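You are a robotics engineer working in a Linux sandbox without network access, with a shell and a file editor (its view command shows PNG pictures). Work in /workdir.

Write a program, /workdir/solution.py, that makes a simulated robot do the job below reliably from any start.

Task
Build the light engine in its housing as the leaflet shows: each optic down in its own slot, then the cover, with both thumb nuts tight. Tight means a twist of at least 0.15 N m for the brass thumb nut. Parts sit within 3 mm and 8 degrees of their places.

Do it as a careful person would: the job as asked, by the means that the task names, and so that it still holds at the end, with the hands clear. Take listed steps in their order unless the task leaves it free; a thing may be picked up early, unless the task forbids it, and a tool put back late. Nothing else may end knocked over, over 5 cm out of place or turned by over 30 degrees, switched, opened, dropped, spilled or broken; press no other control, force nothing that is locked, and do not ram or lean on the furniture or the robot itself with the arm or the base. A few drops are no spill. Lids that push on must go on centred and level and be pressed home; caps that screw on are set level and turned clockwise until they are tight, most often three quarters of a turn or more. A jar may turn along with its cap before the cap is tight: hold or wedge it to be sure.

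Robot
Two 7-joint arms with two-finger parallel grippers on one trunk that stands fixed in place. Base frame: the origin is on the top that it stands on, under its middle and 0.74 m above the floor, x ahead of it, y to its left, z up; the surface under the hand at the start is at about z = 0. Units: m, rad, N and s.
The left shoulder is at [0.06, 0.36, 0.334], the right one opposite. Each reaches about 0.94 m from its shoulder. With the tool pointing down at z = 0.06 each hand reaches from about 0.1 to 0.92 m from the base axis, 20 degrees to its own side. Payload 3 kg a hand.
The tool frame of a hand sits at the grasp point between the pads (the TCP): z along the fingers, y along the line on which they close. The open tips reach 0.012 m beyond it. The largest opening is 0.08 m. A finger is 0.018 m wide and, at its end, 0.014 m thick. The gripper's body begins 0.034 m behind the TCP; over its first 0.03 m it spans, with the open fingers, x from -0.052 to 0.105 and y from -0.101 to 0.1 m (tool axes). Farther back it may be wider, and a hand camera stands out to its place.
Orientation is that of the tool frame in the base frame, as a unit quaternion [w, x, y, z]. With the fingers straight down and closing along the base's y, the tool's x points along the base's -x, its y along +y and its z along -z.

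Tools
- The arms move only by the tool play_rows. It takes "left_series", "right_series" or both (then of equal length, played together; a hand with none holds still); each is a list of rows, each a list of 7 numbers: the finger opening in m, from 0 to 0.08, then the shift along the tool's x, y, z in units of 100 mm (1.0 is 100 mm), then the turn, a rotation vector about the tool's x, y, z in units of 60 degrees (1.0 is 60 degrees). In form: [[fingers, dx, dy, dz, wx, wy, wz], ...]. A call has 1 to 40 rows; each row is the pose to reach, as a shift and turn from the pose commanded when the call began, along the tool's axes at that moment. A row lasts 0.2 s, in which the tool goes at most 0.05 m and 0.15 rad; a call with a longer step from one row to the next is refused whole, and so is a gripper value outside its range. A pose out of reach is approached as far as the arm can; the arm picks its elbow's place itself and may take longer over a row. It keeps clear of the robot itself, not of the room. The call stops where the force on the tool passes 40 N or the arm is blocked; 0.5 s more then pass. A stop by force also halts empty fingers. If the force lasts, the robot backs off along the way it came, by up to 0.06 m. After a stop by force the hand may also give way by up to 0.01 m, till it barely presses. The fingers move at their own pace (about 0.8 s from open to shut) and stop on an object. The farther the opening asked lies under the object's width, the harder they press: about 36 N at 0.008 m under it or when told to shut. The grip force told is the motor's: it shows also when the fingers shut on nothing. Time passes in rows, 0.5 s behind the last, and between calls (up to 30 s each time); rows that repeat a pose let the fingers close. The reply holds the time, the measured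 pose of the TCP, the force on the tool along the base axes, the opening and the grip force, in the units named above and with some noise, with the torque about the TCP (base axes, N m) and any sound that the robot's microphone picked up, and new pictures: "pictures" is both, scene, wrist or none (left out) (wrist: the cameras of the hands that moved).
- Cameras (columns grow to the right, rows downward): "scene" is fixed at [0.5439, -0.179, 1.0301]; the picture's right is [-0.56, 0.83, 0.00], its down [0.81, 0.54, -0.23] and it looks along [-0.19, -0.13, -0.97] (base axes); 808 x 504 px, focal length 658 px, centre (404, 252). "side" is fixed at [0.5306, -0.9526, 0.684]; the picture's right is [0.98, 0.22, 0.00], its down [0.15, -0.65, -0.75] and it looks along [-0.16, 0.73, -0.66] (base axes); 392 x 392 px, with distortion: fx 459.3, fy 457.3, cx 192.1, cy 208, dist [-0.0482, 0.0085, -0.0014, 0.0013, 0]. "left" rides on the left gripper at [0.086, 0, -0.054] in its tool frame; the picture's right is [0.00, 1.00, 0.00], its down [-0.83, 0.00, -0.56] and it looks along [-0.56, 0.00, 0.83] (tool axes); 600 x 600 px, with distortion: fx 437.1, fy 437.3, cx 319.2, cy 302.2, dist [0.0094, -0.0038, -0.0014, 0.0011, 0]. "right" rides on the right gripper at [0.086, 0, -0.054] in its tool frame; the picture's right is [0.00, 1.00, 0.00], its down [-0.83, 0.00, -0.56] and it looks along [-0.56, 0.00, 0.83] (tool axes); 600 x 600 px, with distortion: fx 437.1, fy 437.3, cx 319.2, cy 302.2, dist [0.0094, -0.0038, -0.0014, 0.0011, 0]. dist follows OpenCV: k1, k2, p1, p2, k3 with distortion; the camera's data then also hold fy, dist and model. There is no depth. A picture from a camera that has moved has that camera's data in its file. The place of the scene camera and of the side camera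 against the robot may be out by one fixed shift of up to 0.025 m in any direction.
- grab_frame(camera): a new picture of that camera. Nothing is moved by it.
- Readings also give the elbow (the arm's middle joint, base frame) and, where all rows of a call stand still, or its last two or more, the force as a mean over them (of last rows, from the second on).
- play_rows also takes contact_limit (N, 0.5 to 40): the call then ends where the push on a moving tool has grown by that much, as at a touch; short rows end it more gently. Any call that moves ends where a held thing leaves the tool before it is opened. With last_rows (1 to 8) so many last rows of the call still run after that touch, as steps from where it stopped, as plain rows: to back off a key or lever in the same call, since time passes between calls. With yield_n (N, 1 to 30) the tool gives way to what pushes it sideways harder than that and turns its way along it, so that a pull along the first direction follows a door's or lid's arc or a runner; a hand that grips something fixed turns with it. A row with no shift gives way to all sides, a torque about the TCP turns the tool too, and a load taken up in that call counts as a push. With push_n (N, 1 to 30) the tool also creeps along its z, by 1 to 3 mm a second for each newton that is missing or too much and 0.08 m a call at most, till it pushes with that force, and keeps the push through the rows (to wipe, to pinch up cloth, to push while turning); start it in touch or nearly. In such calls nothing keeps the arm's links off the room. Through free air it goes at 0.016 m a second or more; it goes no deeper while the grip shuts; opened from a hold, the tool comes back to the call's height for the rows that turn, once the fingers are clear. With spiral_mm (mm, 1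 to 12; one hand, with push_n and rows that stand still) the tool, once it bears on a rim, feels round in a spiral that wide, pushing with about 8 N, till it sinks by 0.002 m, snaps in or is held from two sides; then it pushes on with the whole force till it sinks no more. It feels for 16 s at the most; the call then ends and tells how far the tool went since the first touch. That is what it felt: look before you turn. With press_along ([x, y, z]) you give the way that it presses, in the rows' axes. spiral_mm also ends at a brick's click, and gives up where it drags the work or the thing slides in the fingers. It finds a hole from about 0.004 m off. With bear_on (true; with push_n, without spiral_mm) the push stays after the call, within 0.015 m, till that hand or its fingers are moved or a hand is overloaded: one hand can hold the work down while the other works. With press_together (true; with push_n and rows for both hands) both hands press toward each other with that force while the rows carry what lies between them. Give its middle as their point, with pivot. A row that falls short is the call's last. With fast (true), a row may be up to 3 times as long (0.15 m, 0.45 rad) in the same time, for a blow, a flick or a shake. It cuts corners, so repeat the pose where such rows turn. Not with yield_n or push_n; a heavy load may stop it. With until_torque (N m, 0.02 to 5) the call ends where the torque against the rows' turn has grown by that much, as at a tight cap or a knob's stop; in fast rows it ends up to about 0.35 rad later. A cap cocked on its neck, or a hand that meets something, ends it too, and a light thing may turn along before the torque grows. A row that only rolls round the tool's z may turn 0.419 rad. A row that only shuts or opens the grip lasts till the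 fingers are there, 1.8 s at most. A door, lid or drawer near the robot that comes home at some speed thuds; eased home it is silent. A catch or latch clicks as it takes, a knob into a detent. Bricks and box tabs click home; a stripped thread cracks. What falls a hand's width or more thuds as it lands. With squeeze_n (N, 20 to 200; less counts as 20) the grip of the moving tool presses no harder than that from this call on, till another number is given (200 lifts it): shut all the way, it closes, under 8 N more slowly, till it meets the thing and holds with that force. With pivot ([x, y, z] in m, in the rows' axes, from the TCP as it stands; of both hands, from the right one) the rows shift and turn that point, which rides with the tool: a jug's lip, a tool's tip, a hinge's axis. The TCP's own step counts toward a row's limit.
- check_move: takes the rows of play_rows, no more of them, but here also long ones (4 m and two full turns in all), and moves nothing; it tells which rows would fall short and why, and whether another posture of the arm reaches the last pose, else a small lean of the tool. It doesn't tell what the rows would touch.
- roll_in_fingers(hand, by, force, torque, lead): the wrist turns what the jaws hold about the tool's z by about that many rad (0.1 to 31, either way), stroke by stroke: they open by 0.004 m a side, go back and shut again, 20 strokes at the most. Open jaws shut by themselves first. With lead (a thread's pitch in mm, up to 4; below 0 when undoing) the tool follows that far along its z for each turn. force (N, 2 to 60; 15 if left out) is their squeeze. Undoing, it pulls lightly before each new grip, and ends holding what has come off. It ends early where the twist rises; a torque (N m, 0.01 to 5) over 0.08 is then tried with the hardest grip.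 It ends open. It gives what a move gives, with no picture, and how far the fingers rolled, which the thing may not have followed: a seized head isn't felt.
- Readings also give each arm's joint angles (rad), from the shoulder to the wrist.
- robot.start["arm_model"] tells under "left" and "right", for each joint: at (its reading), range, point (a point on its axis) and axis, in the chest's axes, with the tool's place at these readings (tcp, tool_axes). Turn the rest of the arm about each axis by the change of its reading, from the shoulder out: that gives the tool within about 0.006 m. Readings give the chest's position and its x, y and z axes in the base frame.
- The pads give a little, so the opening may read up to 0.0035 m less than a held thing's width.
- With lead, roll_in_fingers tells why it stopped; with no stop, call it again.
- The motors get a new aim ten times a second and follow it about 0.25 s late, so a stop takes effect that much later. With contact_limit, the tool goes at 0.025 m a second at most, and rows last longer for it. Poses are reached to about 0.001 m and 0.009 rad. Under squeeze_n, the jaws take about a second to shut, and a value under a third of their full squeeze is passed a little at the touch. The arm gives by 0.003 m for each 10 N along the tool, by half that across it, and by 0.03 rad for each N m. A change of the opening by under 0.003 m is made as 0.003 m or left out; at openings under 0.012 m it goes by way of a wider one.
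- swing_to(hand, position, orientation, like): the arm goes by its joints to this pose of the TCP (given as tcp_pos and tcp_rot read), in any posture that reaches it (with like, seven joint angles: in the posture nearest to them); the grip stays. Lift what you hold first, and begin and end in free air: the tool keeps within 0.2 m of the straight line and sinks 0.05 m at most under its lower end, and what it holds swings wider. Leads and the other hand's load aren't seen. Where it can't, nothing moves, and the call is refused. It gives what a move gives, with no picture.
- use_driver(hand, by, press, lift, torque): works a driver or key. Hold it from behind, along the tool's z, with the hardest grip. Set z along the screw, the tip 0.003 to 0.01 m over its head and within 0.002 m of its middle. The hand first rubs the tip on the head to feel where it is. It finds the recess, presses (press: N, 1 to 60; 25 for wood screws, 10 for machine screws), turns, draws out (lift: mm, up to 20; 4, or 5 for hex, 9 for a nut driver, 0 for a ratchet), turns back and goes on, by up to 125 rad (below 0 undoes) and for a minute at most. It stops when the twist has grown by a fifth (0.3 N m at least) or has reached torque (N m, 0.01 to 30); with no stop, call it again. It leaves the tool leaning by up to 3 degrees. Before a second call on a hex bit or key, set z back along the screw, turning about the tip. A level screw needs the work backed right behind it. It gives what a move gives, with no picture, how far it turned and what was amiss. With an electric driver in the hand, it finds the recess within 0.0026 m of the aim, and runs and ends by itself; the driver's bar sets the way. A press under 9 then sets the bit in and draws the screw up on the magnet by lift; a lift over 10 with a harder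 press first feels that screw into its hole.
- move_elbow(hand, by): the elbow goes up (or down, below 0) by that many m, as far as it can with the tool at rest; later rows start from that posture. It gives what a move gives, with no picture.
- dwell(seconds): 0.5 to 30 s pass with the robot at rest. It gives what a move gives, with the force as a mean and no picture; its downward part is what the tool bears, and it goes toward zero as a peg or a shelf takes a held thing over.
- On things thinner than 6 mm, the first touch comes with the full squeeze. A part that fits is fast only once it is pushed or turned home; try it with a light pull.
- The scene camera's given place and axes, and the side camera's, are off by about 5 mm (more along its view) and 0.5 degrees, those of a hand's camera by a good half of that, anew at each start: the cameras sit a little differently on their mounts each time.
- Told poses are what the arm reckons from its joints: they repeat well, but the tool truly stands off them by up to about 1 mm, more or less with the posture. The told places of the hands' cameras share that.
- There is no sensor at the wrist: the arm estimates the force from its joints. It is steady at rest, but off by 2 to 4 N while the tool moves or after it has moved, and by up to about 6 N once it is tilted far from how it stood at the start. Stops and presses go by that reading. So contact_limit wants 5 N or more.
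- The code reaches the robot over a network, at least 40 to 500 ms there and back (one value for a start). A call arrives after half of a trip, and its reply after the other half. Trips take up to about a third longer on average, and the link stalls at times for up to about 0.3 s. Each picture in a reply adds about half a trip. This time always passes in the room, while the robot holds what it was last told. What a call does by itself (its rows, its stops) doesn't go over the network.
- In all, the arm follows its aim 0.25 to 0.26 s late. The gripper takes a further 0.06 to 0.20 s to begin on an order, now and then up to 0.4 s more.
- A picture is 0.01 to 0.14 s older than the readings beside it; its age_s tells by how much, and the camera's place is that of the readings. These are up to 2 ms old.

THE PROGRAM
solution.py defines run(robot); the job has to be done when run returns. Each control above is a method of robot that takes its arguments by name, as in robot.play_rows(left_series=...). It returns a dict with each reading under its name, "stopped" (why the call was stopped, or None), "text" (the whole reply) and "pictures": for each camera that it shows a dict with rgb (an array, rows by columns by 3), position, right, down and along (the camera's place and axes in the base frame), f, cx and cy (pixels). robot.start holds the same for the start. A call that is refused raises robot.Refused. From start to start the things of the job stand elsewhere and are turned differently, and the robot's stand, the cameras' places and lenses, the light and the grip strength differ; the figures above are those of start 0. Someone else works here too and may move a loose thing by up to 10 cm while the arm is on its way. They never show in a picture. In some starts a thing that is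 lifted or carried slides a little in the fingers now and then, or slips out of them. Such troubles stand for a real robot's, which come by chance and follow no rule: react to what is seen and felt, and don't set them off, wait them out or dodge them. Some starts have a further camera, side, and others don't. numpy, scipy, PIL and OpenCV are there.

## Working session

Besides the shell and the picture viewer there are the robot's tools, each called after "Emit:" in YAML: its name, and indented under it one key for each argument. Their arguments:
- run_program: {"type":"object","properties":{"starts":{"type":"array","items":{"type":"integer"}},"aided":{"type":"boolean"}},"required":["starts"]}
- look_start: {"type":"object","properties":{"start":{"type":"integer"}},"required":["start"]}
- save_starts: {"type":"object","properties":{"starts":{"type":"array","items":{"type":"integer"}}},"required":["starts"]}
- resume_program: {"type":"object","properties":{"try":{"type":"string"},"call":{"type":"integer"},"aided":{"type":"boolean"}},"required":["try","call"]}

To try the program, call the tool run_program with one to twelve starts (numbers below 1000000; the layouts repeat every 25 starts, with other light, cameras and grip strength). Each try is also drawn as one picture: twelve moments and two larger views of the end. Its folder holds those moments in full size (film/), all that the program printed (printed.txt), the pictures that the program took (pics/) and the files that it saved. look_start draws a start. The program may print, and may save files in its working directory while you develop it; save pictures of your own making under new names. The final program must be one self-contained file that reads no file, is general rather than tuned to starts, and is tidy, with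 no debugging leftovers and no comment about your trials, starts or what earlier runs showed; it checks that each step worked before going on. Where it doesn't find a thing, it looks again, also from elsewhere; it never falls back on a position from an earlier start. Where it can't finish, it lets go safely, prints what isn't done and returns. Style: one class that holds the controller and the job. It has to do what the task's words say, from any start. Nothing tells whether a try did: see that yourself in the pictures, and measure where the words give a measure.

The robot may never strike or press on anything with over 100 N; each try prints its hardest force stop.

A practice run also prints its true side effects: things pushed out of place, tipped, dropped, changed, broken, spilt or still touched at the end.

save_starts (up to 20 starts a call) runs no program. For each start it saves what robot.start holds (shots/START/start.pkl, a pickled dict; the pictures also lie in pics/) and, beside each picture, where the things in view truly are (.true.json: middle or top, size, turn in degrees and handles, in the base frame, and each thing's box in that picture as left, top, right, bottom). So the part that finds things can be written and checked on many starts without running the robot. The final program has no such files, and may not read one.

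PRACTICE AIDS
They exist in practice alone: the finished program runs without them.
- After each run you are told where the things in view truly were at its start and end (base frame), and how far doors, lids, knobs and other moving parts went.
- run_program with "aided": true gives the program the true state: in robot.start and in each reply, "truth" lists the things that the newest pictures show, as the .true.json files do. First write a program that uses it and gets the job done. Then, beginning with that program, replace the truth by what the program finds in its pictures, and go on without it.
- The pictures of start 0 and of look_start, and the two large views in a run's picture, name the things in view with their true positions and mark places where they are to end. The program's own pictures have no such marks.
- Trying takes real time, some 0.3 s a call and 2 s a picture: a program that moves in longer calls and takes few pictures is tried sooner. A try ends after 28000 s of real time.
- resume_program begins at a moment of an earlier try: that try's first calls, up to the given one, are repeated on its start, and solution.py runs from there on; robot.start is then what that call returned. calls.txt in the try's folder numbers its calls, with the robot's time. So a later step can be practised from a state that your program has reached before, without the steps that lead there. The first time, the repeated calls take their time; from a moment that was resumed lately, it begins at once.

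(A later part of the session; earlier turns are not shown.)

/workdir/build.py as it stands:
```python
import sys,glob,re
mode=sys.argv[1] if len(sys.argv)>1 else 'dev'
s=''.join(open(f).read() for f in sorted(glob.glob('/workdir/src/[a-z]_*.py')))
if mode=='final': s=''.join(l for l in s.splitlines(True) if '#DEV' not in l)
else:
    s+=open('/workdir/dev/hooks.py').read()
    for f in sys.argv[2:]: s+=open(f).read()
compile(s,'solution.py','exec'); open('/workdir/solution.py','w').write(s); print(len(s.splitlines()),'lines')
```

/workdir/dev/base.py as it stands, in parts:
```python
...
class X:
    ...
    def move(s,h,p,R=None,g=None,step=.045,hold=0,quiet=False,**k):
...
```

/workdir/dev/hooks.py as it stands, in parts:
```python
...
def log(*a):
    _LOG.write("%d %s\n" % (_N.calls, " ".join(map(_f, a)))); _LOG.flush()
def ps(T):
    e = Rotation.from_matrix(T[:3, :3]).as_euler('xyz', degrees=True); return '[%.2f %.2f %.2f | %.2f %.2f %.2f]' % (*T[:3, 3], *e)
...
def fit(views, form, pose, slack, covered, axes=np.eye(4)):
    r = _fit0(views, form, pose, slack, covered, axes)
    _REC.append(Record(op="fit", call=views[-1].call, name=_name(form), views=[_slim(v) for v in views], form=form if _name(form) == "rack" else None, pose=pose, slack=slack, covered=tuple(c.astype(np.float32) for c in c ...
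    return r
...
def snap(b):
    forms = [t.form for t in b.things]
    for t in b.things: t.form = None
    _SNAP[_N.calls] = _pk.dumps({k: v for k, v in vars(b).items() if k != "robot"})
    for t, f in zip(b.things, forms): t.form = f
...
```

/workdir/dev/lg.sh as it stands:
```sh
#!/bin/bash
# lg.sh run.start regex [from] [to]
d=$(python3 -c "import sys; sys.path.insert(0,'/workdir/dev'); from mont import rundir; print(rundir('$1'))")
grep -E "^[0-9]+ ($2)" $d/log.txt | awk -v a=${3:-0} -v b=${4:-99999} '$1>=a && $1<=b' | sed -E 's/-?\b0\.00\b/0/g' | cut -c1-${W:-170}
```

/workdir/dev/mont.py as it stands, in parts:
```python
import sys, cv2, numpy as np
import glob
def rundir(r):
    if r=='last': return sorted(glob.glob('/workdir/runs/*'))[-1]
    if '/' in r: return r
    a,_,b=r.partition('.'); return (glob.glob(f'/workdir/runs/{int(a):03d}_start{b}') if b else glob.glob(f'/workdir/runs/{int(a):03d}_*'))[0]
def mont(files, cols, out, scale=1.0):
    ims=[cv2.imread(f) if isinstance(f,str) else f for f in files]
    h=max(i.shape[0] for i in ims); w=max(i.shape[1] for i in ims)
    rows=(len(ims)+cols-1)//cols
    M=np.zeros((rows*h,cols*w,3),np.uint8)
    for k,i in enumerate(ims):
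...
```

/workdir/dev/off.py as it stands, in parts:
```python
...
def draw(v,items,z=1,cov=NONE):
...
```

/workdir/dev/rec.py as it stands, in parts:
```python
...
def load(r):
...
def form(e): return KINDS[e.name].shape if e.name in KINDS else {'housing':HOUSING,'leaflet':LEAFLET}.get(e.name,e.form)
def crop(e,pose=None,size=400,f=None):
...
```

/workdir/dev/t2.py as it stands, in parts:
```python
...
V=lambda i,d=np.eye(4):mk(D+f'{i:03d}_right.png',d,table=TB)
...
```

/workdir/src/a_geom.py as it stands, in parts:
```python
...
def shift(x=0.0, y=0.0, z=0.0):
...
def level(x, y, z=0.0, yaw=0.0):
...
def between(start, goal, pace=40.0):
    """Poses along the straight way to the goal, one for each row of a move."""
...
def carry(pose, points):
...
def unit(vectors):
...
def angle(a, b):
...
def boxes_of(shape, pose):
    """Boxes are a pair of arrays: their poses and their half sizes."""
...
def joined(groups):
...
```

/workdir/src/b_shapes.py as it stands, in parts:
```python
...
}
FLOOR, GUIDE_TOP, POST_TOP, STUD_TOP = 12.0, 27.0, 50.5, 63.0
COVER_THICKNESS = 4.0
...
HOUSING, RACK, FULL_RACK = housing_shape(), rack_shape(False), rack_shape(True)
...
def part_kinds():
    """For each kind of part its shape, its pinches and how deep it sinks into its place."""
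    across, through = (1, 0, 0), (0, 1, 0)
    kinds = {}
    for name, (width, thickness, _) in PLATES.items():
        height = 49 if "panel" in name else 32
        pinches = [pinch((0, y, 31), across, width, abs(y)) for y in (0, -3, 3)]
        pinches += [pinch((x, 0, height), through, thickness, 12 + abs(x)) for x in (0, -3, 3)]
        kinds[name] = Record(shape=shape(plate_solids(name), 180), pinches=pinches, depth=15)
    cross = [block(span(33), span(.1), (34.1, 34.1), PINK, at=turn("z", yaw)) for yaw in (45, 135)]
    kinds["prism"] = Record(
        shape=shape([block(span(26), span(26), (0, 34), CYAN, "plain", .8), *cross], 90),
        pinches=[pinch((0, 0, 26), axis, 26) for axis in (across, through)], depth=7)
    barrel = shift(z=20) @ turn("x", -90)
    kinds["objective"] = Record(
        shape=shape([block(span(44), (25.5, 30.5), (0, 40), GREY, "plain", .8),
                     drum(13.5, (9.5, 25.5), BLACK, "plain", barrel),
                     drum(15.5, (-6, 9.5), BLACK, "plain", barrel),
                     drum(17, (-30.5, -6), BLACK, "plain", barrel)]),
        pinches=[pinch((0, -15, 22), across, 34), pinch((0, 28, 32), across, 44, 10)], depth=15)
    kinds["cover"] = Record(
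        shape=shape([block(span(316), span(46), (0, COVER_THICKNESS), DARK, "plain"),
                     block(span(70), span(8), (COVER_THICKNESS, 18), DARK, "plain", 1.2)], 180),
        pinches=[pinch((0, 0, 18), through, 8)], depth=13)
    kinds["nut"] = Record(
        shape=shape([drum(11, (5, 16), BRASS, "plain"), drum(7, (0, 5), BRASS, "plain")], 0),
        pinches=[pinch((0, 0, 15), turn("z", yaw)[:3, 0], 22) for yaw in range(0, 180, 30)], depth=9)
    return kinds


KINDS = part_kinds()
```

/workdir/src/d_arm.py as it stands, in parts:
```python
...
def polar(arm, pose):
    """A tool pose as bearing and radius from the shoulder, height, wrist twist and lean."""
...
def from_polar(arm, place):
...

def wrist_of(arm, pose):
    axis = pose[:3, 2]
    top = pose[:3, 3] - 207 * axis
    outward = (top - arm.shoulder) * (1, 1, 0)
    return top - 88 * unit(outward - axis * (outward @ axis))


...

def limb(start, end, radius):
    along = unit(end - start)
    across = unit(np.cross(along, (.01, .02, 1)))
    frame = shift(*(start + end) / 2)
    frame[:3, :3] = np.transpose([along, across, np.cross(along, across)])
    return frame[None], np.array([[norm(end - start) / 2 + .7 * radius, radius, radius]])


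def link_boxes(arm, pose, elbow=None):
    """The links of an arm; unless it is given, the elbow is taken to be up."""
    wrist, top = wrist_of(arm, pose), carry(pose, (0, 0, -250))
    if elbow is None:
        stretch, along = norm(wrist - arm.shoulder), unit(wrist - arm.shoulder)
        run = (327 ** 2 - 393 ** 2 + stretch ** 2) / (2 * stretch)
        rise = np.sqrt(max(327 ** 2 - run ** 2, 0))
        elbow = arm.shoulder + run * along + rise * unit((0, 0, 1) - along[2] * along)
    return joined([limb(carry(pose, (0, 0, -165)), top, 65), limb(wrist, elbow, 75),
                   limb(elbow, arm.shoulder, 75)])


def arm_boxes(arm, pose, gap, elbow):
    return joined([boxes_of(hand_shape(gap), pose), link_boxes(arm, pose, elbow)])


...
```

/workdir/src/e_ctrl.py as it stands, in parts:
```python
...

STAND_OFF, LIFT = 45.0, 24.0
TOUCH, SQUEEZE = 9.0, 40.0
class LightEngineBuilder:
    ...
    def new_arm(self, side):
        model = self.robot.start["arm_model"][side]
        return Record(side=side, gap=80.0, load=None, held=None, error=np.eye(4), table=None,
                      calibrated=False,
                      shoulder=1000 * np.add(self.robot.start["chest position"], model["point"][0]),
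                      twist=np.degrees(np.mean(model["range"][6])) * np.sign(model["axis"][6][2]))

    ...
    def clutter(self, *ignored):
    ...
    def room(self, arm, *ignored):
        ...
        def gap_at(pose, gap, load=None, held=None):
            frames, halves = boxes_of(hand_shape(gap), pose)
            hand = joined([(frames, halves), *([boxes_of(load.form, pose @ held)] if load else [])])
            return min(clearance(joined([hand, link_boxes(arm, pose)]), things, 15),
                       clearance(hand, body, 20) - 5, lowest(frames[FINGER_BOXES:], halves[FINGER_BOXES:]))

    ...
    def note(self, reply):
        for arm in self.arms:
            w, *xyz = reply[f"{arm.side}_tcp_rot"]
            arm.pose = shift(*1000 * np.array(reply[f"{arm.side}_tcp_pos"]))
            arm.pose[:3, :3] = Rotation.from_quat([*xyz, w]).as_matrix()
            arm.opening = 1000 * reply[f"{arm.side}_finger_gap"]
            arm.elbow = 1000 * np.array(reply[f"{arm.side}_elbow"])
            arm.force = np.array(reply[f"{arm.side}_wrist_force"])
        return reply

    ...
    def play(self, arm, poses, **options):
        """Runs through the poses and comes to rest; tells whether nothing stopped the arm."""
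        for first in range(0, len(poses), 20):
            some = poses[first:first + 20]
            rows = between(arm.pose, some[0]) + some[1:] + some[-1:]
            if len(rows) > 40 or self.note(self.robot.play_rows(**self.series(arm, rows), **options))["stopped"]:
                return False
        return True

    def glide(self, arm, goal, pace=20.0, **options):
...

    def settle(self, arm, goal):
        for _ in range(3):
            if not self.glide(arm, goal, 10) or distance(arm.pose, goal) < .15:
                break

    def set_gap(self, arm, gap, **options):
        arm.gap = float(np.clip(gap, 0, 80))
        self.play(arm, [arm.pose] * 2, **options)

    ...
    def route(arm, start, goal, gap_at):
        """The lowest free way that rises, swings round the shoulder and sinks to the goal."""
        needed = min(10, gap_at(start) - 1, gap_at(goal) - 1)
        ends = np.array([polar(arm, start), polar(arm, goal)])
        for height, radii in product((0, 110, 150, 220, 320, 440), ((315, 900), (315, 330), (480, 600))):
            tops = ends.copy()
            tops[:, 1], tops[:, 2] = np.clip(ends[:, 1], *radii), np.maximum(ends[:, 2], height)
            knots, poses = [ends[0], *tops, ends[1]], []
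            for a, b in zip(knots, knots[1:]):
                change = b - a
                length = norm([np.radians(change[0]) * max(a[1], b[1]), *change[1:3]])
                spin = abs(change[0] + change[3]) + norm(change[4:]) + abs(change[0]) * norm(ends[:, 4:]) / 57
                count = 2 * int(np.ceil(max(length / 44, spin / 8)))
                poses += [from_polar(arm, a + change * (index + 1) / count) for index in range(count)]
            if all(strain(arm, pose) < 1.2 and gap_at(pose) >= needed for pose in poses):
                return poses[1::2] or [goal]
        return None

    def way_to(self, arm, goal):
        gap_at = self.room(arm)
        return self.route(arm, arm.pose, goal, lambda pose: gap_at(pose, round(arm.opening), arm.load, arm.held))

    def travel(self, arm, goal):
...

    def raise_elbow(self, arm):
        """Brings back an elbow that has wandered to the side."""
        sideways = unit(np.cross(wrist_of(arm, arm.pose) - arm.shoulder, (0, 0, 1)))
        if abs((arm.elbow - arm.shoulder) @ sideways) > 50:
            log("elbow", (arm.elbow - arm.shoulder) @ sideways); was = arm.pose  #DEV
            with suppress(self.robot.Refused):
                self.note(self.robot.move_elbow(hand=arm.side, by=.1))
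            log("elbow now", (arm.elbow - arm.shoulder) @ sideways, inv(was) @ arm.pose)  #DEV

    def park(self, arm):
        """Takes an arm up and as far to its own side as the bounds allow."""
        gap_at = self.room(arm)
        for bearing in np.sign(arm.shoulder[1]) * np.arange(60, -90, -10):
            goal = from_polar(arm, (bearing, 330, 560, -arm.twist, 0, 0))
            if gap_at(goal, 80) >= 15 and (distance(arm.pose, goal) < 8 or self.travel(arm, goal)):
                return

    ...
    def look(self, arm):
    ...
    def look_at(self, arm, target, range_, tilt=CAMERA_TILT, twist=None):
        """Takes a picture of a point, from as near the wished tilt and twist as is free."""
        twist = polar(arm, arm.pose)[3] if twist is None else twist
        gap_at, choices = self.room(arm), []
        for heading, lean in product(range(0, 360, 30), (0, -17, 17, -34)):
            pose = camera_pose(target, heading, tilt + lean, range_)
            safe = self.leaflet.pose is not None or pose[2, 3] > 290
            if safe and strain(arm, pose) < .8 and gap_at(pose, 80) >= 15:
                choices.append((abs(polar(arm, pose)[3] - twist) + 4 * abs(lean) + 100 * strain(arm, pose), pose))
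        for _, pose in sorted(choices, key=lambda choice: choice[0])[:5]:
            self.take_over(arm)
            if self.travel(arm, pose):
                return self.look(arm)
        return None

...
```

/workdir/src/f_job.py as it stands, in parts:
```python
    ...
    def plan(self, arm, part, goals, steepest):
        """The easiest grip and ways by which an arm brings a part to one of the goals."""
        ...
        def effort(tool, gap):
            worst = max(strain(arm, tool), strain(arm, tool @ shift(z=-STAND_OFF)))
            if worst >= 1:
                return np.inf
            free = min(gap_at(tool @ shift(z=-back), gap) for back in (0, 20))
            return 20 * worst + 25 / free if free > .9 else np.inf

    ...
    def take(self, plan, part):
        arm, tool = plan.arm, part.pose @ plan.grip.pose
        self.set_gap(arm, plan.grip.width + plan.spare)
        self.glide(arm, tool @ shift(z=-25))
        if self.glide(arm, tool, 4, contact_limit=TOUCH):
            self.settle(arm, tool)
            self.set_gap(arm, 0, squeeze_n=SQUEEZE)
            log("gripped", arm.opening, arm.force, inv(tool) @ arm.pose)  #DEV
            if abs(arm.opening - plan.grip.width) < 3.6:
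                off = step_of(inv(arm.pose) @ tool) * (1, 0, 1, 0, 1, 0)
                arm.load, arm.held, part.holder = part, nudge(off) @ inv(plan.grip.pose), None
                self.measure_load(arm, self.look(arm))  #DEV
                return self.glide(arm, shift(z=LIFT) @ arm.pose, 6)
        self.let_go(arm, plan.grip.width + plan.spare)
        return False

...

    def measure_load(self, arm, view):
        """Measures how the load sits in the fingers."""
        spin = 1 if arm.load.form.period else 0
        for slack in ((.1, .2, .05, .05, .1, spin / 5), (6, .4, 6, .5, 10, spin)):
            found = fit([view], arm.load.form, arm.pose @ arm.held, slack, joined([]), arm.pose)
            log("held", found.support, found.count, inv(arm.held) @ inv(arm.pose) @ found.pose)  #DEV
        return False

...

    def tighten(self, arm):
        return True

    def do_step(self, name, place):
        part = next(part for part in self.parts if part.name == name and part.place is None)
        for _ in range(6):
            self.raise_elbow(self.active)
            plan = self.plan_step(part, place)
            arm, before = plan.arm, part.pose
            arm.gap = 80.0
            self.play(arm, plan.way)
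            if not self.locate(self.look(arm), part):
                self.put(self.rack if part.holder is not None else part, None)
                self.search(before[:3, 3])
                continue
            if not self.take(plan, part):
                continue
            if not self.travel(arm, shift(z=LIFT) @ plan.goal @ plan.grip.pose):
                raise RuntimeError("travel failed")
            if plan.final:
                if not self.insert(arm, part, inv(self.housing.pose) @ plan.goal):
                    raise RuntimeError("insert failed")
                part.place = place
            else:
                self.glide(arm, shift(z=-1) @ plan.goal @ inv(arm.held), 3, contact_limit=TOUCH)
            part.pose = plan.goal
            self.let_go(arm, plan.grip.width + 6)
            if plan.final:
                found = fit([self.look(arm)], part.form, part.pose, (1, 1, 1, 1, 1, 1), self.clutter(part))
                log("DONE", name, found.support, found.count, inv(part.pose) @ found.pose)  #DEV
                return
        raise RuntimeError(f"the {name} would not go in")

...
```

```bash
cd /workdir
python3 - <<'E'
p='src/d_arm.py'; s=open(p).read()
a=s.index('def wrist_of'); b=s.index('def limb')
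s=s[:a]+'''def posture(arm, pose):
    """Where wrist and elbow are for a tool pose, with the elbow up.

    The strain is 0 for a pose in easy reach and rises to 1 where a joint is at its end.
    """
    axis = pose[:3, 2]
    top = pose[:3, 3] - 207 * axis
    ahead = forearm = unit((top - arm.shoulder) * (1, 1, 0))
    for _ in range(3):
        offset = unit(forearm + .1 * ahead - axis * ((forearm + .1 * ahead) @ axis))
        wrist = top - 88 * offset
        stretch, along = norm(wrist - arm.shoulder), unit(wrist - arm.shoulder)
        up = unit((0, 0, 1) - along[2] * along)
        run = min((327 ** 2 - 393 ** 2 + stretch ** 2) / (2 * stretch), 327)
        rise = np.sqrt(max(327 ** 2 - run ** 2, 0))
        dip = np.arctan2(rise, stretch - run) + np.radians(12)
        forearm = np.cos(dip) * along - np.sin(dip) * up
    bend = np.degrees(np.arctan2(forearm @ offset * np.sign(offset @ ahead), forearm @ axis))
    twist = np.degrees(np.arctan2(-offset @ pose[:3, 1], -offset @ pose[:3, 0]))
    strain = max(0, (236 - stretch) / 18, (stretch - 660) / 45, (14 - bend) / 8,
                 (abs((twist - arm.twist + 180) % 360 - 180) - 125) / 30)
    return Record(wrist=wrist, elbow=arm.shoulder + run * along + rise * up, strain=strain)


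def strain(arm, *poses):
    return max(posture(arm, pose).strain for pose in poses)


'''+s[b:]
a=s.index('    wrist, top = wrist_of'); b=s.index('def arm_boxes')
s=s[:a]+'''    joints = posture(arm, pose)
    elbow = joints.elbow if elbow is None else elbow
    return joined([limb(*carry(pose, [(0, 0, -165), (0, 0, -250)]), 65),
                   limb(joints.wrist, elbow, 75), limb(elbow, arm.shoulder, 75)])


'''+s[b:]
open(p,'w').write(s)

p='src/b_shapes.py'; s=open(p).read()
s=s.replace('12.0, 27.0, 50.5','12.0, 26.5, 50.5').replace('depth=15','depth=14').replace('(0, y, 31)','(0, y, 29)').replace('49 if "panel" in name else 32','49 if "panel" in name else 30')
open(p,'w').write(s)

p='src/e_ctrl.py'; s=open(p).read()
s=s.replace("STAND_OFF, LIFT = 45.0, 24.0","STAND_OFF, LIFT, SLIDE = 45.0, 34.0, 14.0")
s=s.replace('''            hand = joined([(frames, halves), *([boxes_of(load.form, pose @ held)] if load else [])])
''','''            loads = [boxes_of(load.form, shift(z=-sag) @ pose @ held) for sag in (0, SLIDE) if load]
            hand = joined([(frames, halves), *loads])
''')
a=s.index('        needed = min(10'); b=s.index('    def way_to')
s=s[:a]+'''        limits = [(end, gap_at(end) - 1) for end in (start, goal)]

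        def free(pose):
            needed = min(gap + .2 * norm((pose - end)[:2, 3]) + .1 * angle(pose, end) for end, gap in limits)
            return strain(arm, pose) < strained and gap_at(pose) >= min(needed, 10)

        strained = max(1, strain(arm, start) + .2)
        ends = np.array([polar(arm, start), polar(arm, goal)])
        for height, radii in product((0, 100, 125, 160, 220, 320, 440), ((0, 900), (330, 900), (330, 360), (480, 600))):
            tops = ends.copy()
            tops[:, 1], tops[:, 2] = np.clip(ends[:, 1], *radii), np.maximum(ends[:, 2], height)
            legs = [arc(arm, ends[0], tops[0]), arc(arm, *tops), arc(arm, tops[1], ends[1])]
            if all(free(pose) for leg in legs for pose in leg):
                return [pose for leg in legs for pose in leg[1::2] + leg[-1:]] or [goal]
        return None

'''+s[b:]
a=s.index('    def raise_elbow'); b=s.index('    def park')
s=s[:a]+'''    def unwind(self, arm):
        """Brings an arm whose elbow has wandered round back to its plain posture."""
        if abs(arm.joints[2]) < 1 and norm(arm.elbow - posture(arm, arm.pose).elbow) < 130:
            return
        log("unwind", arm.joints, arm.elbow - posture(arm, arm.pose).elbow)  #DEV
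        with suppress(self.robot.Refused):
            self.note(self.robot.move_elbow(hand=arm.side, by=.1))
        rest = from_polar(arm, (arm.bearing, 420, 380, -arm.twist, 0, 0))
        if self.travel(arm, rest):
            with suppress(self.robot.Refused):
                self.note(self.robot.swing_to(
                    hand=arm.side, position=(rest[:3, 3] / 1000).tolist(), like=arm.plain,
                    orientation=np.roll(Rotation.from_matrix(rest[:3, :3]).as_quat(), 1).tolist()))
        log("unwound", arm.joints, inv(rest) @ arm.pose)  #DEV

'''+s[b:]
s=s.replace('''            arm.force = np.array(reply[f"{arm.side}_wrist_force"])
''','''            arm.joints = reply[f"{arm.side}_joint angles"]
            arm.force = np.array(reply[f"{arm.side}_wrist_force"])  #DEV
''')
s=s.replace('''        return Record(side=side,''','''        x, y, _ = np.subtract(model["tcp"], model["point"][0])
        return Record(side=side, plain=model["at"], bearing=np.degrees(np.arctan2(y, x)),
                     ''')
s=s.replace("safe and strain(arm, pose) < .8","safe and strain(arm, pose) < .5")
open(p,'w').write(s)

p='src/d_arm.py'; s=open(p).read()
s=s.replace('''def posture(''','''def arc(arm, start, goal):
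    """Poses between two polar places, two for each row of a move."""
    change = goal - start
    length = norm([np.radians(change[0]) * max(start[1], goal[1]), *change[1:3]])
    leaning = np.radians(norm(start[4:]) + norm(goal[4:]))
    spin = abs(change[0] + change[3]) + norm(change[4:]) + abs(change[0]) * leaning
    count = 2 * int(np.ceil(max(length / 44, spin / 8)))
    return [from_polar(arm, start + change * (index + 1) / count) for index in range(count)]


def posture(''')
open(p,'w').write(s)

p='src/f_job.py'; s=open(p).read()
s=s.replace("max(strain(arm, tool), strain(arm, tool @ shift(z=-STAND_OFF)))","strain(arm, tool, tool @ shift(z=-STAND_OFF), shift(z=LIFT) @ tool)")
s=s.replace("self.raise_elbow(","self.unwind(")
s=s.replace("                self.measure_load(arm, self.look(arm))  #DEV\n","")
s=s.replace('''        self.set_gap(arm, plan.grip.width + plan.spare)
        self.glide(arm, tool @ shift(z=-25))
        if self.glide(arm, tool, 4, contact_limit=TOUCH):
            self.settle(arm, tool)
''','''        self.set_gap(arm, plan.grip.width + plan.spare)
        self.glide(arm, tool @ shift(z=-26))
        if self.glide(arm, tool, 3, contact_limit=TOUCH):
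''')
a=s.index('    def measure_load'); b=s.index('    def tighten')
s=s[:a]+'''    def measure_slide(self, arm, view):
        """Measures how far the load has slid down in the fingers."""
        part, pose, covered = arm.load, arm.pose @ arm.held, self.clutter()
        stayed = fit([view], part.form, pose, (.1, .1, .05, 0, 0, 0), covered)
        slid = fit([view], part.form, shift(z=-7) @ stayed.pose, (.05, .05, 6, 0, 0, 0), covered)
        log("held", stayed.support, stayed.count, slid.support, slid.count, (slid.pose - pose)[:3, 3])  #DEV
        if slid.support > stayed.support + .08:
            arm.held = inv(arm.pose) @ shift(z=(slid.pose - pose)[2, 3]) @ pose

    def lower(self, arm, goal, rim):
        """Lets the load down on its goal, slowly where it may touch; gives the height left."""
        tool = goal @ inv(arm.held)
        poses = [arm.pose]
        for height, pace in ((rim + 2, 4), (rim - 3, 1.2), (2, 3), (-1, 1.1)):
            if -1 <= height < poses[-1][2, 3] - tool[2, 3]:
                poses += between(poses[-1], shift(z=height) @ tool, pace)
        self.play(arm, poses, contact_limit=TOUCH)
        log("lowered", inv(tool) @ arm.pose, arm.force)  #DEV
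        return arm.pose[2, 3] - tool[2, 3]

    def wiggle(self, arm, radius):
        """Presses the load down lightly while moving it in small circles."""
        rock = radius * 21 / max(21, arm.load.form.points[:, 0].max())
        centre = shift(*arm.pose[:3, 3])
        poses = [centre @ level(radius * np.cos(1.05 * row), radius * np.sin(1.05 * row), 0, rock * np.sin(.6 * row))
                 @ inv(centre) @ arm.pose for row in range(12)]
        self.play(arm, poses + [arm.pose], push_n=6, press_along=(-arm.pose[2, :3]).tolist())

    def insert(self, arm, part, place):
        """Lowers the load into its place, feeling round where it meets the rim."""
        view = self.look(arm)
        self.measure_slide(arm, view)
        covered = joined([self.clutter(self.housing), boxes_of(part.form, arm.pose @ arm.held)])
        housing = fit([view], HOUSING, self.housing.pose, (.5, .5, .4, 0, 0, .15), covered)
        log("housing", housing.support, housing.count, inv(self.housing.pose @ place) @ housing.pose @ place)  #DEV
        goal = (housing.pose if housing.support > .6 else self.housing.pose) @ place
        rim = KINDS[part.name].depth
        self.glide(arm, shift(z=rim + 4) @ goal @ inv(arm.held), 5)
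        for radius in (1, 1, 1.7, 2.4):
            if self.lower(arm, goal, rim) < 1.3:
                return True
            self.measure_slide(arm, self.look(arm))
            if (arm.pose @ arm.held - goal)[2, 3] < 2:
                return True
            if part.name == "nut":
                snap(self)  #DEV
                raise RuntimeError("nut")
            self.wiggle(arm, radius)
        return self.lower(arm, goal, rim) < 2

'''+s[b:]
s=s.replace("self.glide(arm, shift(z=-1) @ plan.goal @ inv(arm.held), 3, contact_limit=TOUCH)","self.measure_slide(arm, self.look(arm))\n                self.lower(arm, plan.goal, 0)")
open(p,'w').write(s)
p='src/e_ctrl.py'; s=open(p).read()
a=s.index('    def settle'); b=s.index('    def set_gap')
s=s[:a]+s[b:]
s=s.replace('''        for first in range(0, len(poses), 20):
            some = poses[first:first + 20]''','''        for first in range(0, len(poses), 30):
            some = poses[first:first + 30]''')
open(p,'w').write(s)
E
python3 build.py dev
```

```text
1235 lines
```

Emit:
run_program:
  starts: [6,2]

```text
start 6: the program ran to its end; ended at 279 s after 149 calls; force stops 0; side effects: optics mirror0 is still touched; picture: runs/013_start6/film.png
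truly, at the start (base frame, m): ultraviolet filter middle [0.555, -0.405, 0.027], turned -40.0 degrees; lens array middle [0.493, -0.478, 0.027], turned -40.0 degrees; lens array middle [0.564, -0.496, 0.027], turned -40.0 degrees; polarising converter middle [0.626, -0.423, 0.027], turned -40.0 degrees; condenser middle [0.502, -0.569, 0.027], turned -40.0 degrees; yellow colour splitter middle [0.543, -0.521, 0.027], turned -40.0 degrees; pink colour splitter middle [0.513, -0.454, 0.027], turned -40.0 degrees; fold mirror middle [0.452, -0.527, 0.027], turned -40.0 degrees; fold mirror middle [0.605, -0.447, 0.027], turned -40.0 degrees; fold mirror middle [0.575, -0.38, 0.027], turned -40.0 degrees; relay lens middle [0.534, -0.429, 0.027], turned -40.0 degrees; blue picture panel middle [0.585, -0.472, 0.034], turned -40.0 degrees; green picture panel middle [0.472, -0.502, 0.034], turned -40.0 degrees; red picture panel middle [0.523, -0.545, 0.034], turned -40.0 degrees; cross prism middle [0.411, -0.114, 0.017], turned -153.0 degrees; flanged objective middle [0.345, -0.046, 0.02], turned 106.0 degrees
truly, at the end (base frame, m): ultraviolet filter middle [0.555, -0.404, 0.027], turned -40.0 degrees; lens array middle [0.493, -0.478, 0.027], turned -40.0 degrees; lens array middle [0.564, -0.496, 0.027], turned -40.0 degrees; polarising converter middle [0.626, -0.422, 0.027], turned -40.0 degrees; condenser middle [0.502, -0.569, 0.027], turned -40.0 degrees; yellow colour splitter middle [0.543, -0.52, 0.027], turned -40.0 degrees; pink colour splitter middle [0.514, -0.453, 0.027], turned -40.0 degrees; fold mirror middle [0.331, -0.247, 0.031], turned 90.0 degrees; fold mirror middle [0.605, -0.447, 0.027], turned -40.0 degrees; fold mirror middle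 [0.575, -0.38, 0.027], turned -40.0 degrees; relay lens middle [0.534, -0.429, 0.027], turned -40.0 degrees; blue picture panel middle [0.351, -0.268, 0.038], turned 45.0 degrees; green picture panel middle [0.385, -0.268, 0.038], turned -45.0 degrees; red picture panel middle [0.386, -0.302, 0.038], turned 45.0 degrees; cross prism middle [0.368, -0.285, 0.029], turned -135.0 degrees; flanged objective middle [0.345, -0.046, 0.02], turned 106.0 degrees
RuntimeError: insert failed

start 2: the program ran to its end; ended at 399 s after 225 calls; force stops 0; side effects: optics split0 is still touched; picture: runs/013_start2/film.png
truly, at the start (base frame, m): ultraviolet filter middle [0.504, -0.415, 0.027], turned -68.0 degrees; lens array middle [0.415, -0.451, 0.027], turned -68.0 degrees; lens array middle [0.469, -0.5, 0.027], turned -68.0 degrees; polarising converter middle [0.558, -0.465, 0.027], turned -68.0 degrees; condenser middle [0.38, -0.536, 0.027], turned -68.0 degrees; yellow colour splitter middle [0.439, -0.512, 0.027], turned -68.0 degrees; pink colour splitter middle [0.444, -0.439, 0.027], turned -68.0 degrees; fold mirror middle [0.355, -0.474, 0.027], turned -68.0 degrees; fold mirror middle [0.528, -0.477, 0.027], turned -68.0 degrees; fold mirror middle [0.534, -0.404, 0.027], turned -68.0 degrees; relay lens middle [0.474, -0.427, 0.027], turned -68.0 degrees; blue picture panel middle [0.499, -0.489, 0.034], turned -68.0 degrees; green picture panel middle [0.385, -0.463, 0.034], turned -68.0 degrees; red picture panel middle [0.409, -0.524, 0.034], turned -68.0 degrees; cross prism middle [0.512, -0.19, 0.017], turned -15.0 degrees; flanged objective middle [0.538, -0.257, 0.02], turned 114.0 degrees
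truly, at the end (base frame, m): ultraviolet filter middle [0.504, -0.415, 0.027], turned -69.0 degrees; lens array middle [0.415, -0.45, 0.027], turned -68.0 degrees; lens array middle [0.469, -0.5, 0.027], turned -68.0 degrees; polarising converter middle [0.558, -0.465, 0.027], turned -68.0 degrees; condenser middle [0.38, -0.535, 0.027], turned -68.0 degrees; yellow colour splitter middle [0.379, -0.199, 0.031], turned 90.0 degrees; pink colour splitter middle [0.417, -0.237, 0.031], turned 90.0 degrees; fold mirror middle [0.331, -0.247, 0.031], turned 90.0 degrees; fold mirror middle [0.454, -0.274, 0.031], turned -90.0 degrees; fold mirror middle [0.406, -0.322, 0.031], turned 0.0 degrees; relay lens middle [0.43, -0.299, 0.031], turned -45.0 degrees; blue picture panel middle [0.352, -0.268, 0.038], turned 45.0 degrees; green picture panel middle [0.385, -0.268, 0.038], turned -45.0 degrees; red picture panel middle [0.385, -0.302, 0.038], turned -135.0 degrees; cross prism middle [0.368, -0.285, 0.029], turned 45.0 degrees; flanged objective middle [0.538, -0.257, 0.02], turned 114.0 degrees
RuntimeError: insert failed
```

```bash
cd /workdir; dev/lg.sh 13.6 "STEP|held|lower|unw|short" 40 142; echo;  dev/lg.sh 13.2 "STEP|held|lower|unw|short" 150 218; sed -n 108,126p runs/013_start6/calls.txt | tr '\n' ';'
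```

```text
56 STEP prism
56 unwind [-1.47, 0.342, 2.018, 2.805, -1.141, 0.946, -0.599] [57.33 -81.15 -15.63]
60 unwound [-0.609, -0.435, 0.208, 2.382, 0.098, 1.185, -0.086] [-0.24 -0.80 -0.10 | -0.15 -0.20 0]
71 held 0.81 161 0.98 164 [0.06 -0.04 0.42]
73 lowered [0.36 0.01 -1.21 | -0.32 0.15 -0.12] [-0.80 -0.20 2.50]
76 STEP red panel
87 held 0.97 116 0.99 114 [0.02 0.07 0.13]
89 lowered [0.14 -0.05 -0.07 | 0.05 0.13 0.29] [-1.00 -0.30 5.90]
92 STEP green panel
103 held 0.84 174 0.76 175 [0.41 -0.19 0.24]
105 lowered [0.06 -0.07 -0.43 | 0.04 0.10 0.13] [-0.10 -1.10 5.20]
108 STEP blue panel
119 held 0.89 81 0.90 81 [0.02 -0.04 0.15]
121 lowered [-0.18 0.16 0.32 | -0.19 0.01 0.30] [-0.50 -0.30 4.80]
124 STEP mirror
135 held 0.59 150 0.77 158 [0.32 0.03 3.72]
137 lowered [1.17 -0.07 -3.93 | 0.45 0.25 0.04] [0 -0.30 0.80]
138 held 0.88 138 0.89 137 [0.14 -0.02 -0.09]
140 lowered [1.05 -0.37 -3.86 | 0.11 0.25 0.16] [-0.70 -0.60 1.50]
141 held 0.86 137 0.87 138 [0.03 -0.02 -0.90]

155 held 0.88 125 0.96 136 [0.27 0.09 0.31]
157 lowered [-0.46 0.43 -12.88 | -0.07 0.07 0.16] [2.10 0.80 -0.20]
158 held 0.93 121 0.92 128 [-0.05 0.09 -0.02]
160 lowered [-0.17 0.32 0.12 | 0.04 0.19 0.39] [0.20 0.20 6.00]
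163 STEP relay lens
174 held 1.00 95 1.00 95 [-0.06 0.06 0.17]
176 lowered [-0.04 -0.17 0.25 | -0.27 0.39 0.19] [-0.20 0.90 1.70]
179 STEP pink splitter
191 held 0.85 156 0.89 159 [-0.02 -0.01 0.47]
193 lowered [3.33 -0.39 -12.18 | 0.26 -0.14 0.24] [0.10 0.30 1.40]
194 held 0.86 154 0.87 156 [0.14 -0.01 0.22]
196 lowered [-0.12 -0.49 0.45 | -0.27 -0.05 -0.07] [0 -0.30 4.80]
199 STEP yellow splitter
211 held 0.80 153 0.92 162 [0.12 -0.02 2.80]
213 lowered [4.35 -0.44 -15.00 | -0.15 -0.31 0.20] [2.30 0.90 2.10]
214 held 0.88 161 0.92 157 [0.01 -0.02 -2.24]
216 lowered [0.83 -0.04 -2.58 | 0.18 -0.31 0.24] [1.70 -0.80 2.40]
217 held 0.87 133 0.89 123 [0.14 -0.01 -2.66]
108 199.0 s grab_frame;109 199.8 s check_move;110 203.9 s play_rows;111 204.1 s grab_frame;112 206.3 s play_rows;113 207.5 s play_rows;114 210.2 s play_rows;115 211.8 s play_rows;116 214.0 s play_rows;117 214.4 s check_move;118 219.8 s play_rows;119 220.1 s grab_frame;120 222.1 s play_rows;121 225.8 s play_rows;122 227.5 s play_rows;123 229.2 s play_rows;124 229.5 s grab_frame;125 230.4 s check_move;126 234.5 s play_rows;
```

```bash
cd /workdir && W=210 dev/lg.sh 13.2 "option" | sed 's/\[True, True, True, True, True, True\]//' | tail -7; dev/lg.sh 13.6 "MAP|seek prism"; sed -n '10p;30p;56p;60p' runs/013_start6/calls.txt
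```

```text
93 option right blue panel 51.61 [0 0 49.00 | -180.00 -15.00 -180.00]  [-16.38 456.74 56.96 -97.05 11.83 9.22] [17.48 305.52 61.28 -17.51 -6.87 13.33]
109 option right mirror 34.40 [0 0 30.00 | -180.00 -15.00 -180.00]  [-21.34 316.26 37.75 -92.06 10.98 10.22] [22.52 293.26 42.31 22.45 -13.80 5.77]
126 option right mirror 37.99 [0 0 30.00 | 180.00 -15.00 180.00]  [-5.34 475.22 38.13 -108.06 13.37 6.79] [6.16 347.82 42.20 -51.19 1.67 14.95]
144 option right mirror 30.87 [0 0 29.00 | -180.00 0 -90.00]  [-14.11 482.53 36.88 -9.33 0 0] [12.23 403.07 41.21 -57.27 0.05 0.03]
163 option right relay lens 36.65 [0 3.00 29.00 | -180.00 -15.00 -90.00]  [-9.07 422.11 36.76 -14.39 -7.64 12.91] [9.68 377.36 41.20 -9.71 -8.61 12.28]
179 option right pink splitter 37.93 [0 0 30.00 | 180.00 -15.00 180.00]  [-11.63 392.53 37.78 -101.81 12.55 8.21] [19.02 377.05 42.26 25.95 -14.12 4.92]
199 option right yellow splitter 37.63 [0 0 30.00 | -180.00 -15.00 -180.00]  [-22.00 408.87 37.69 -91.40 10.86 10.34] [26.69 357.06 42.32 18.28 -13.34 6.76]
13 seek prism 0.49 1.00 40 [409.73 -120.41 0 | 0 0 27.79]
13 seek prism 0.27 0.35 40 [390.26 -131.12 0 | 0 0 -11.88]
56 MAP housing [368.34 -285.38 -0.15 | 0.02 0 -44.85]
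56 MAP leaflet [536.83 -149.38 0 | 0 0 -47.86]
56 MAP rack [533.88 -476.42 0 | 0 0 -39.95]
56 MAP cover [205.29 -13.67 0 | 0 0 57.85]
56 MAP objective None
56 MAP prism [409.73 -120.41 0 | 0 0 27.79]
56 MAP nut [227.38 -320.84 0 | 0 0 0]
56 MAP nut [56.95 -165.48 0 | 0 0 -16.87]
10 15.9 s grab_frame
30 58.9 s check_move
56 101.5 s grab_frame
60 114.1 s swing_to
```

```bash
cd /workdir && python3 - <<'E'
p='src/d_arm.py'; s=open(p).read()
s=s.replace("        offset = unit(forearm + .1 * ahead - axis * ((forearm + .1 * ahead) @ axis))\n","        offset = unit(np.cross(axis, np.cross(forearm + .7 * ahead, axis)))\n")
s=s.replace("forearm @ offset * np.sign(offset @ ahead)","forearm @ offset").replace("(14 - bend) / 8","(-15 - bend) / 15")
open(p,'w').write(s)
E
dev/lg.sh 13.6 "seek obj" | head -8; cat > dev/t5.py <<'E'
from rec import *
from t2 import V
d,H=pickle.load(open('cal6.pkl','rb')); cov=boxes_of(HOUSING,H)
ids=[86,99,101,106]; vs=[V(i,d) for i in ids]
f=fit(vs,KINDS['objective'].shape,level(340,54,0,111),(2,2,0,0,0,2),cov); print(ps(f.pose),f.support)
ims=[]
import rec
for v in vs:
    rec.views=lambda e:[v]
    ims.append(crop(Record(name='objective',out=f.pose,covered=cov,dir='',call=0),size=400))
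ids=[3,30,50,76]; vs=[V(i,d) for i in ids]
ids=[99,101,104,111]; vs=[V(i,d) for i in ids]
f=fit(vs,KINDS['cover'].shape,level(205.5,-5.5,0,58.2),(2,2,0,0,0,2),cov); print(ps(f.pose),f.support)
for v in vs:
    im=draw(v,[(KINDS['cover'].shape,f.pose)],2)[::-1,::-1]; ims.append((255*(im[400:800,360:760]/255)**.6).astype(np.uint8))
mont(ims,4,'/workdir/view/m1.png')
E
cd dev; python3 t5.py
```

```text
13 seek objective 0.87 0.52 102 [345.28 -56.93 0 | 0 0 -72.56]
13 seek objective 0.48 0.61 74 [555.94 -396.25 0 | 0 0 -27.79]
13 seek objective 0.44 0.24 106 [375.79 -29.10 0 | 0 0 -16.93]
13 seek objective 0.41 0.36 69 [545.30 -401.93 0 | 0 0 29.28]
19 seek objective 0.87 0.54 101 [341.66 -47.10 0 | 0 0 -70.98]
19 seek objective 0.87 0.54 101 [341.66 -47.10 0 | 0 0 -70.98]
19 seek objective 0.48 0.40 88 [333.53 -78.96 0 | 0 0 177.62]
19 seek objective 0.39 0.27 93 [75.89 1.87 0 | 0 0 -4.90]
[339.86 53.66 0.00 | 0.00 0.00 110.94] 0.7131578947368421
[205.38 -5.42 0.00 | 0.00 0.00 58.00] 0.7841772151898734
```

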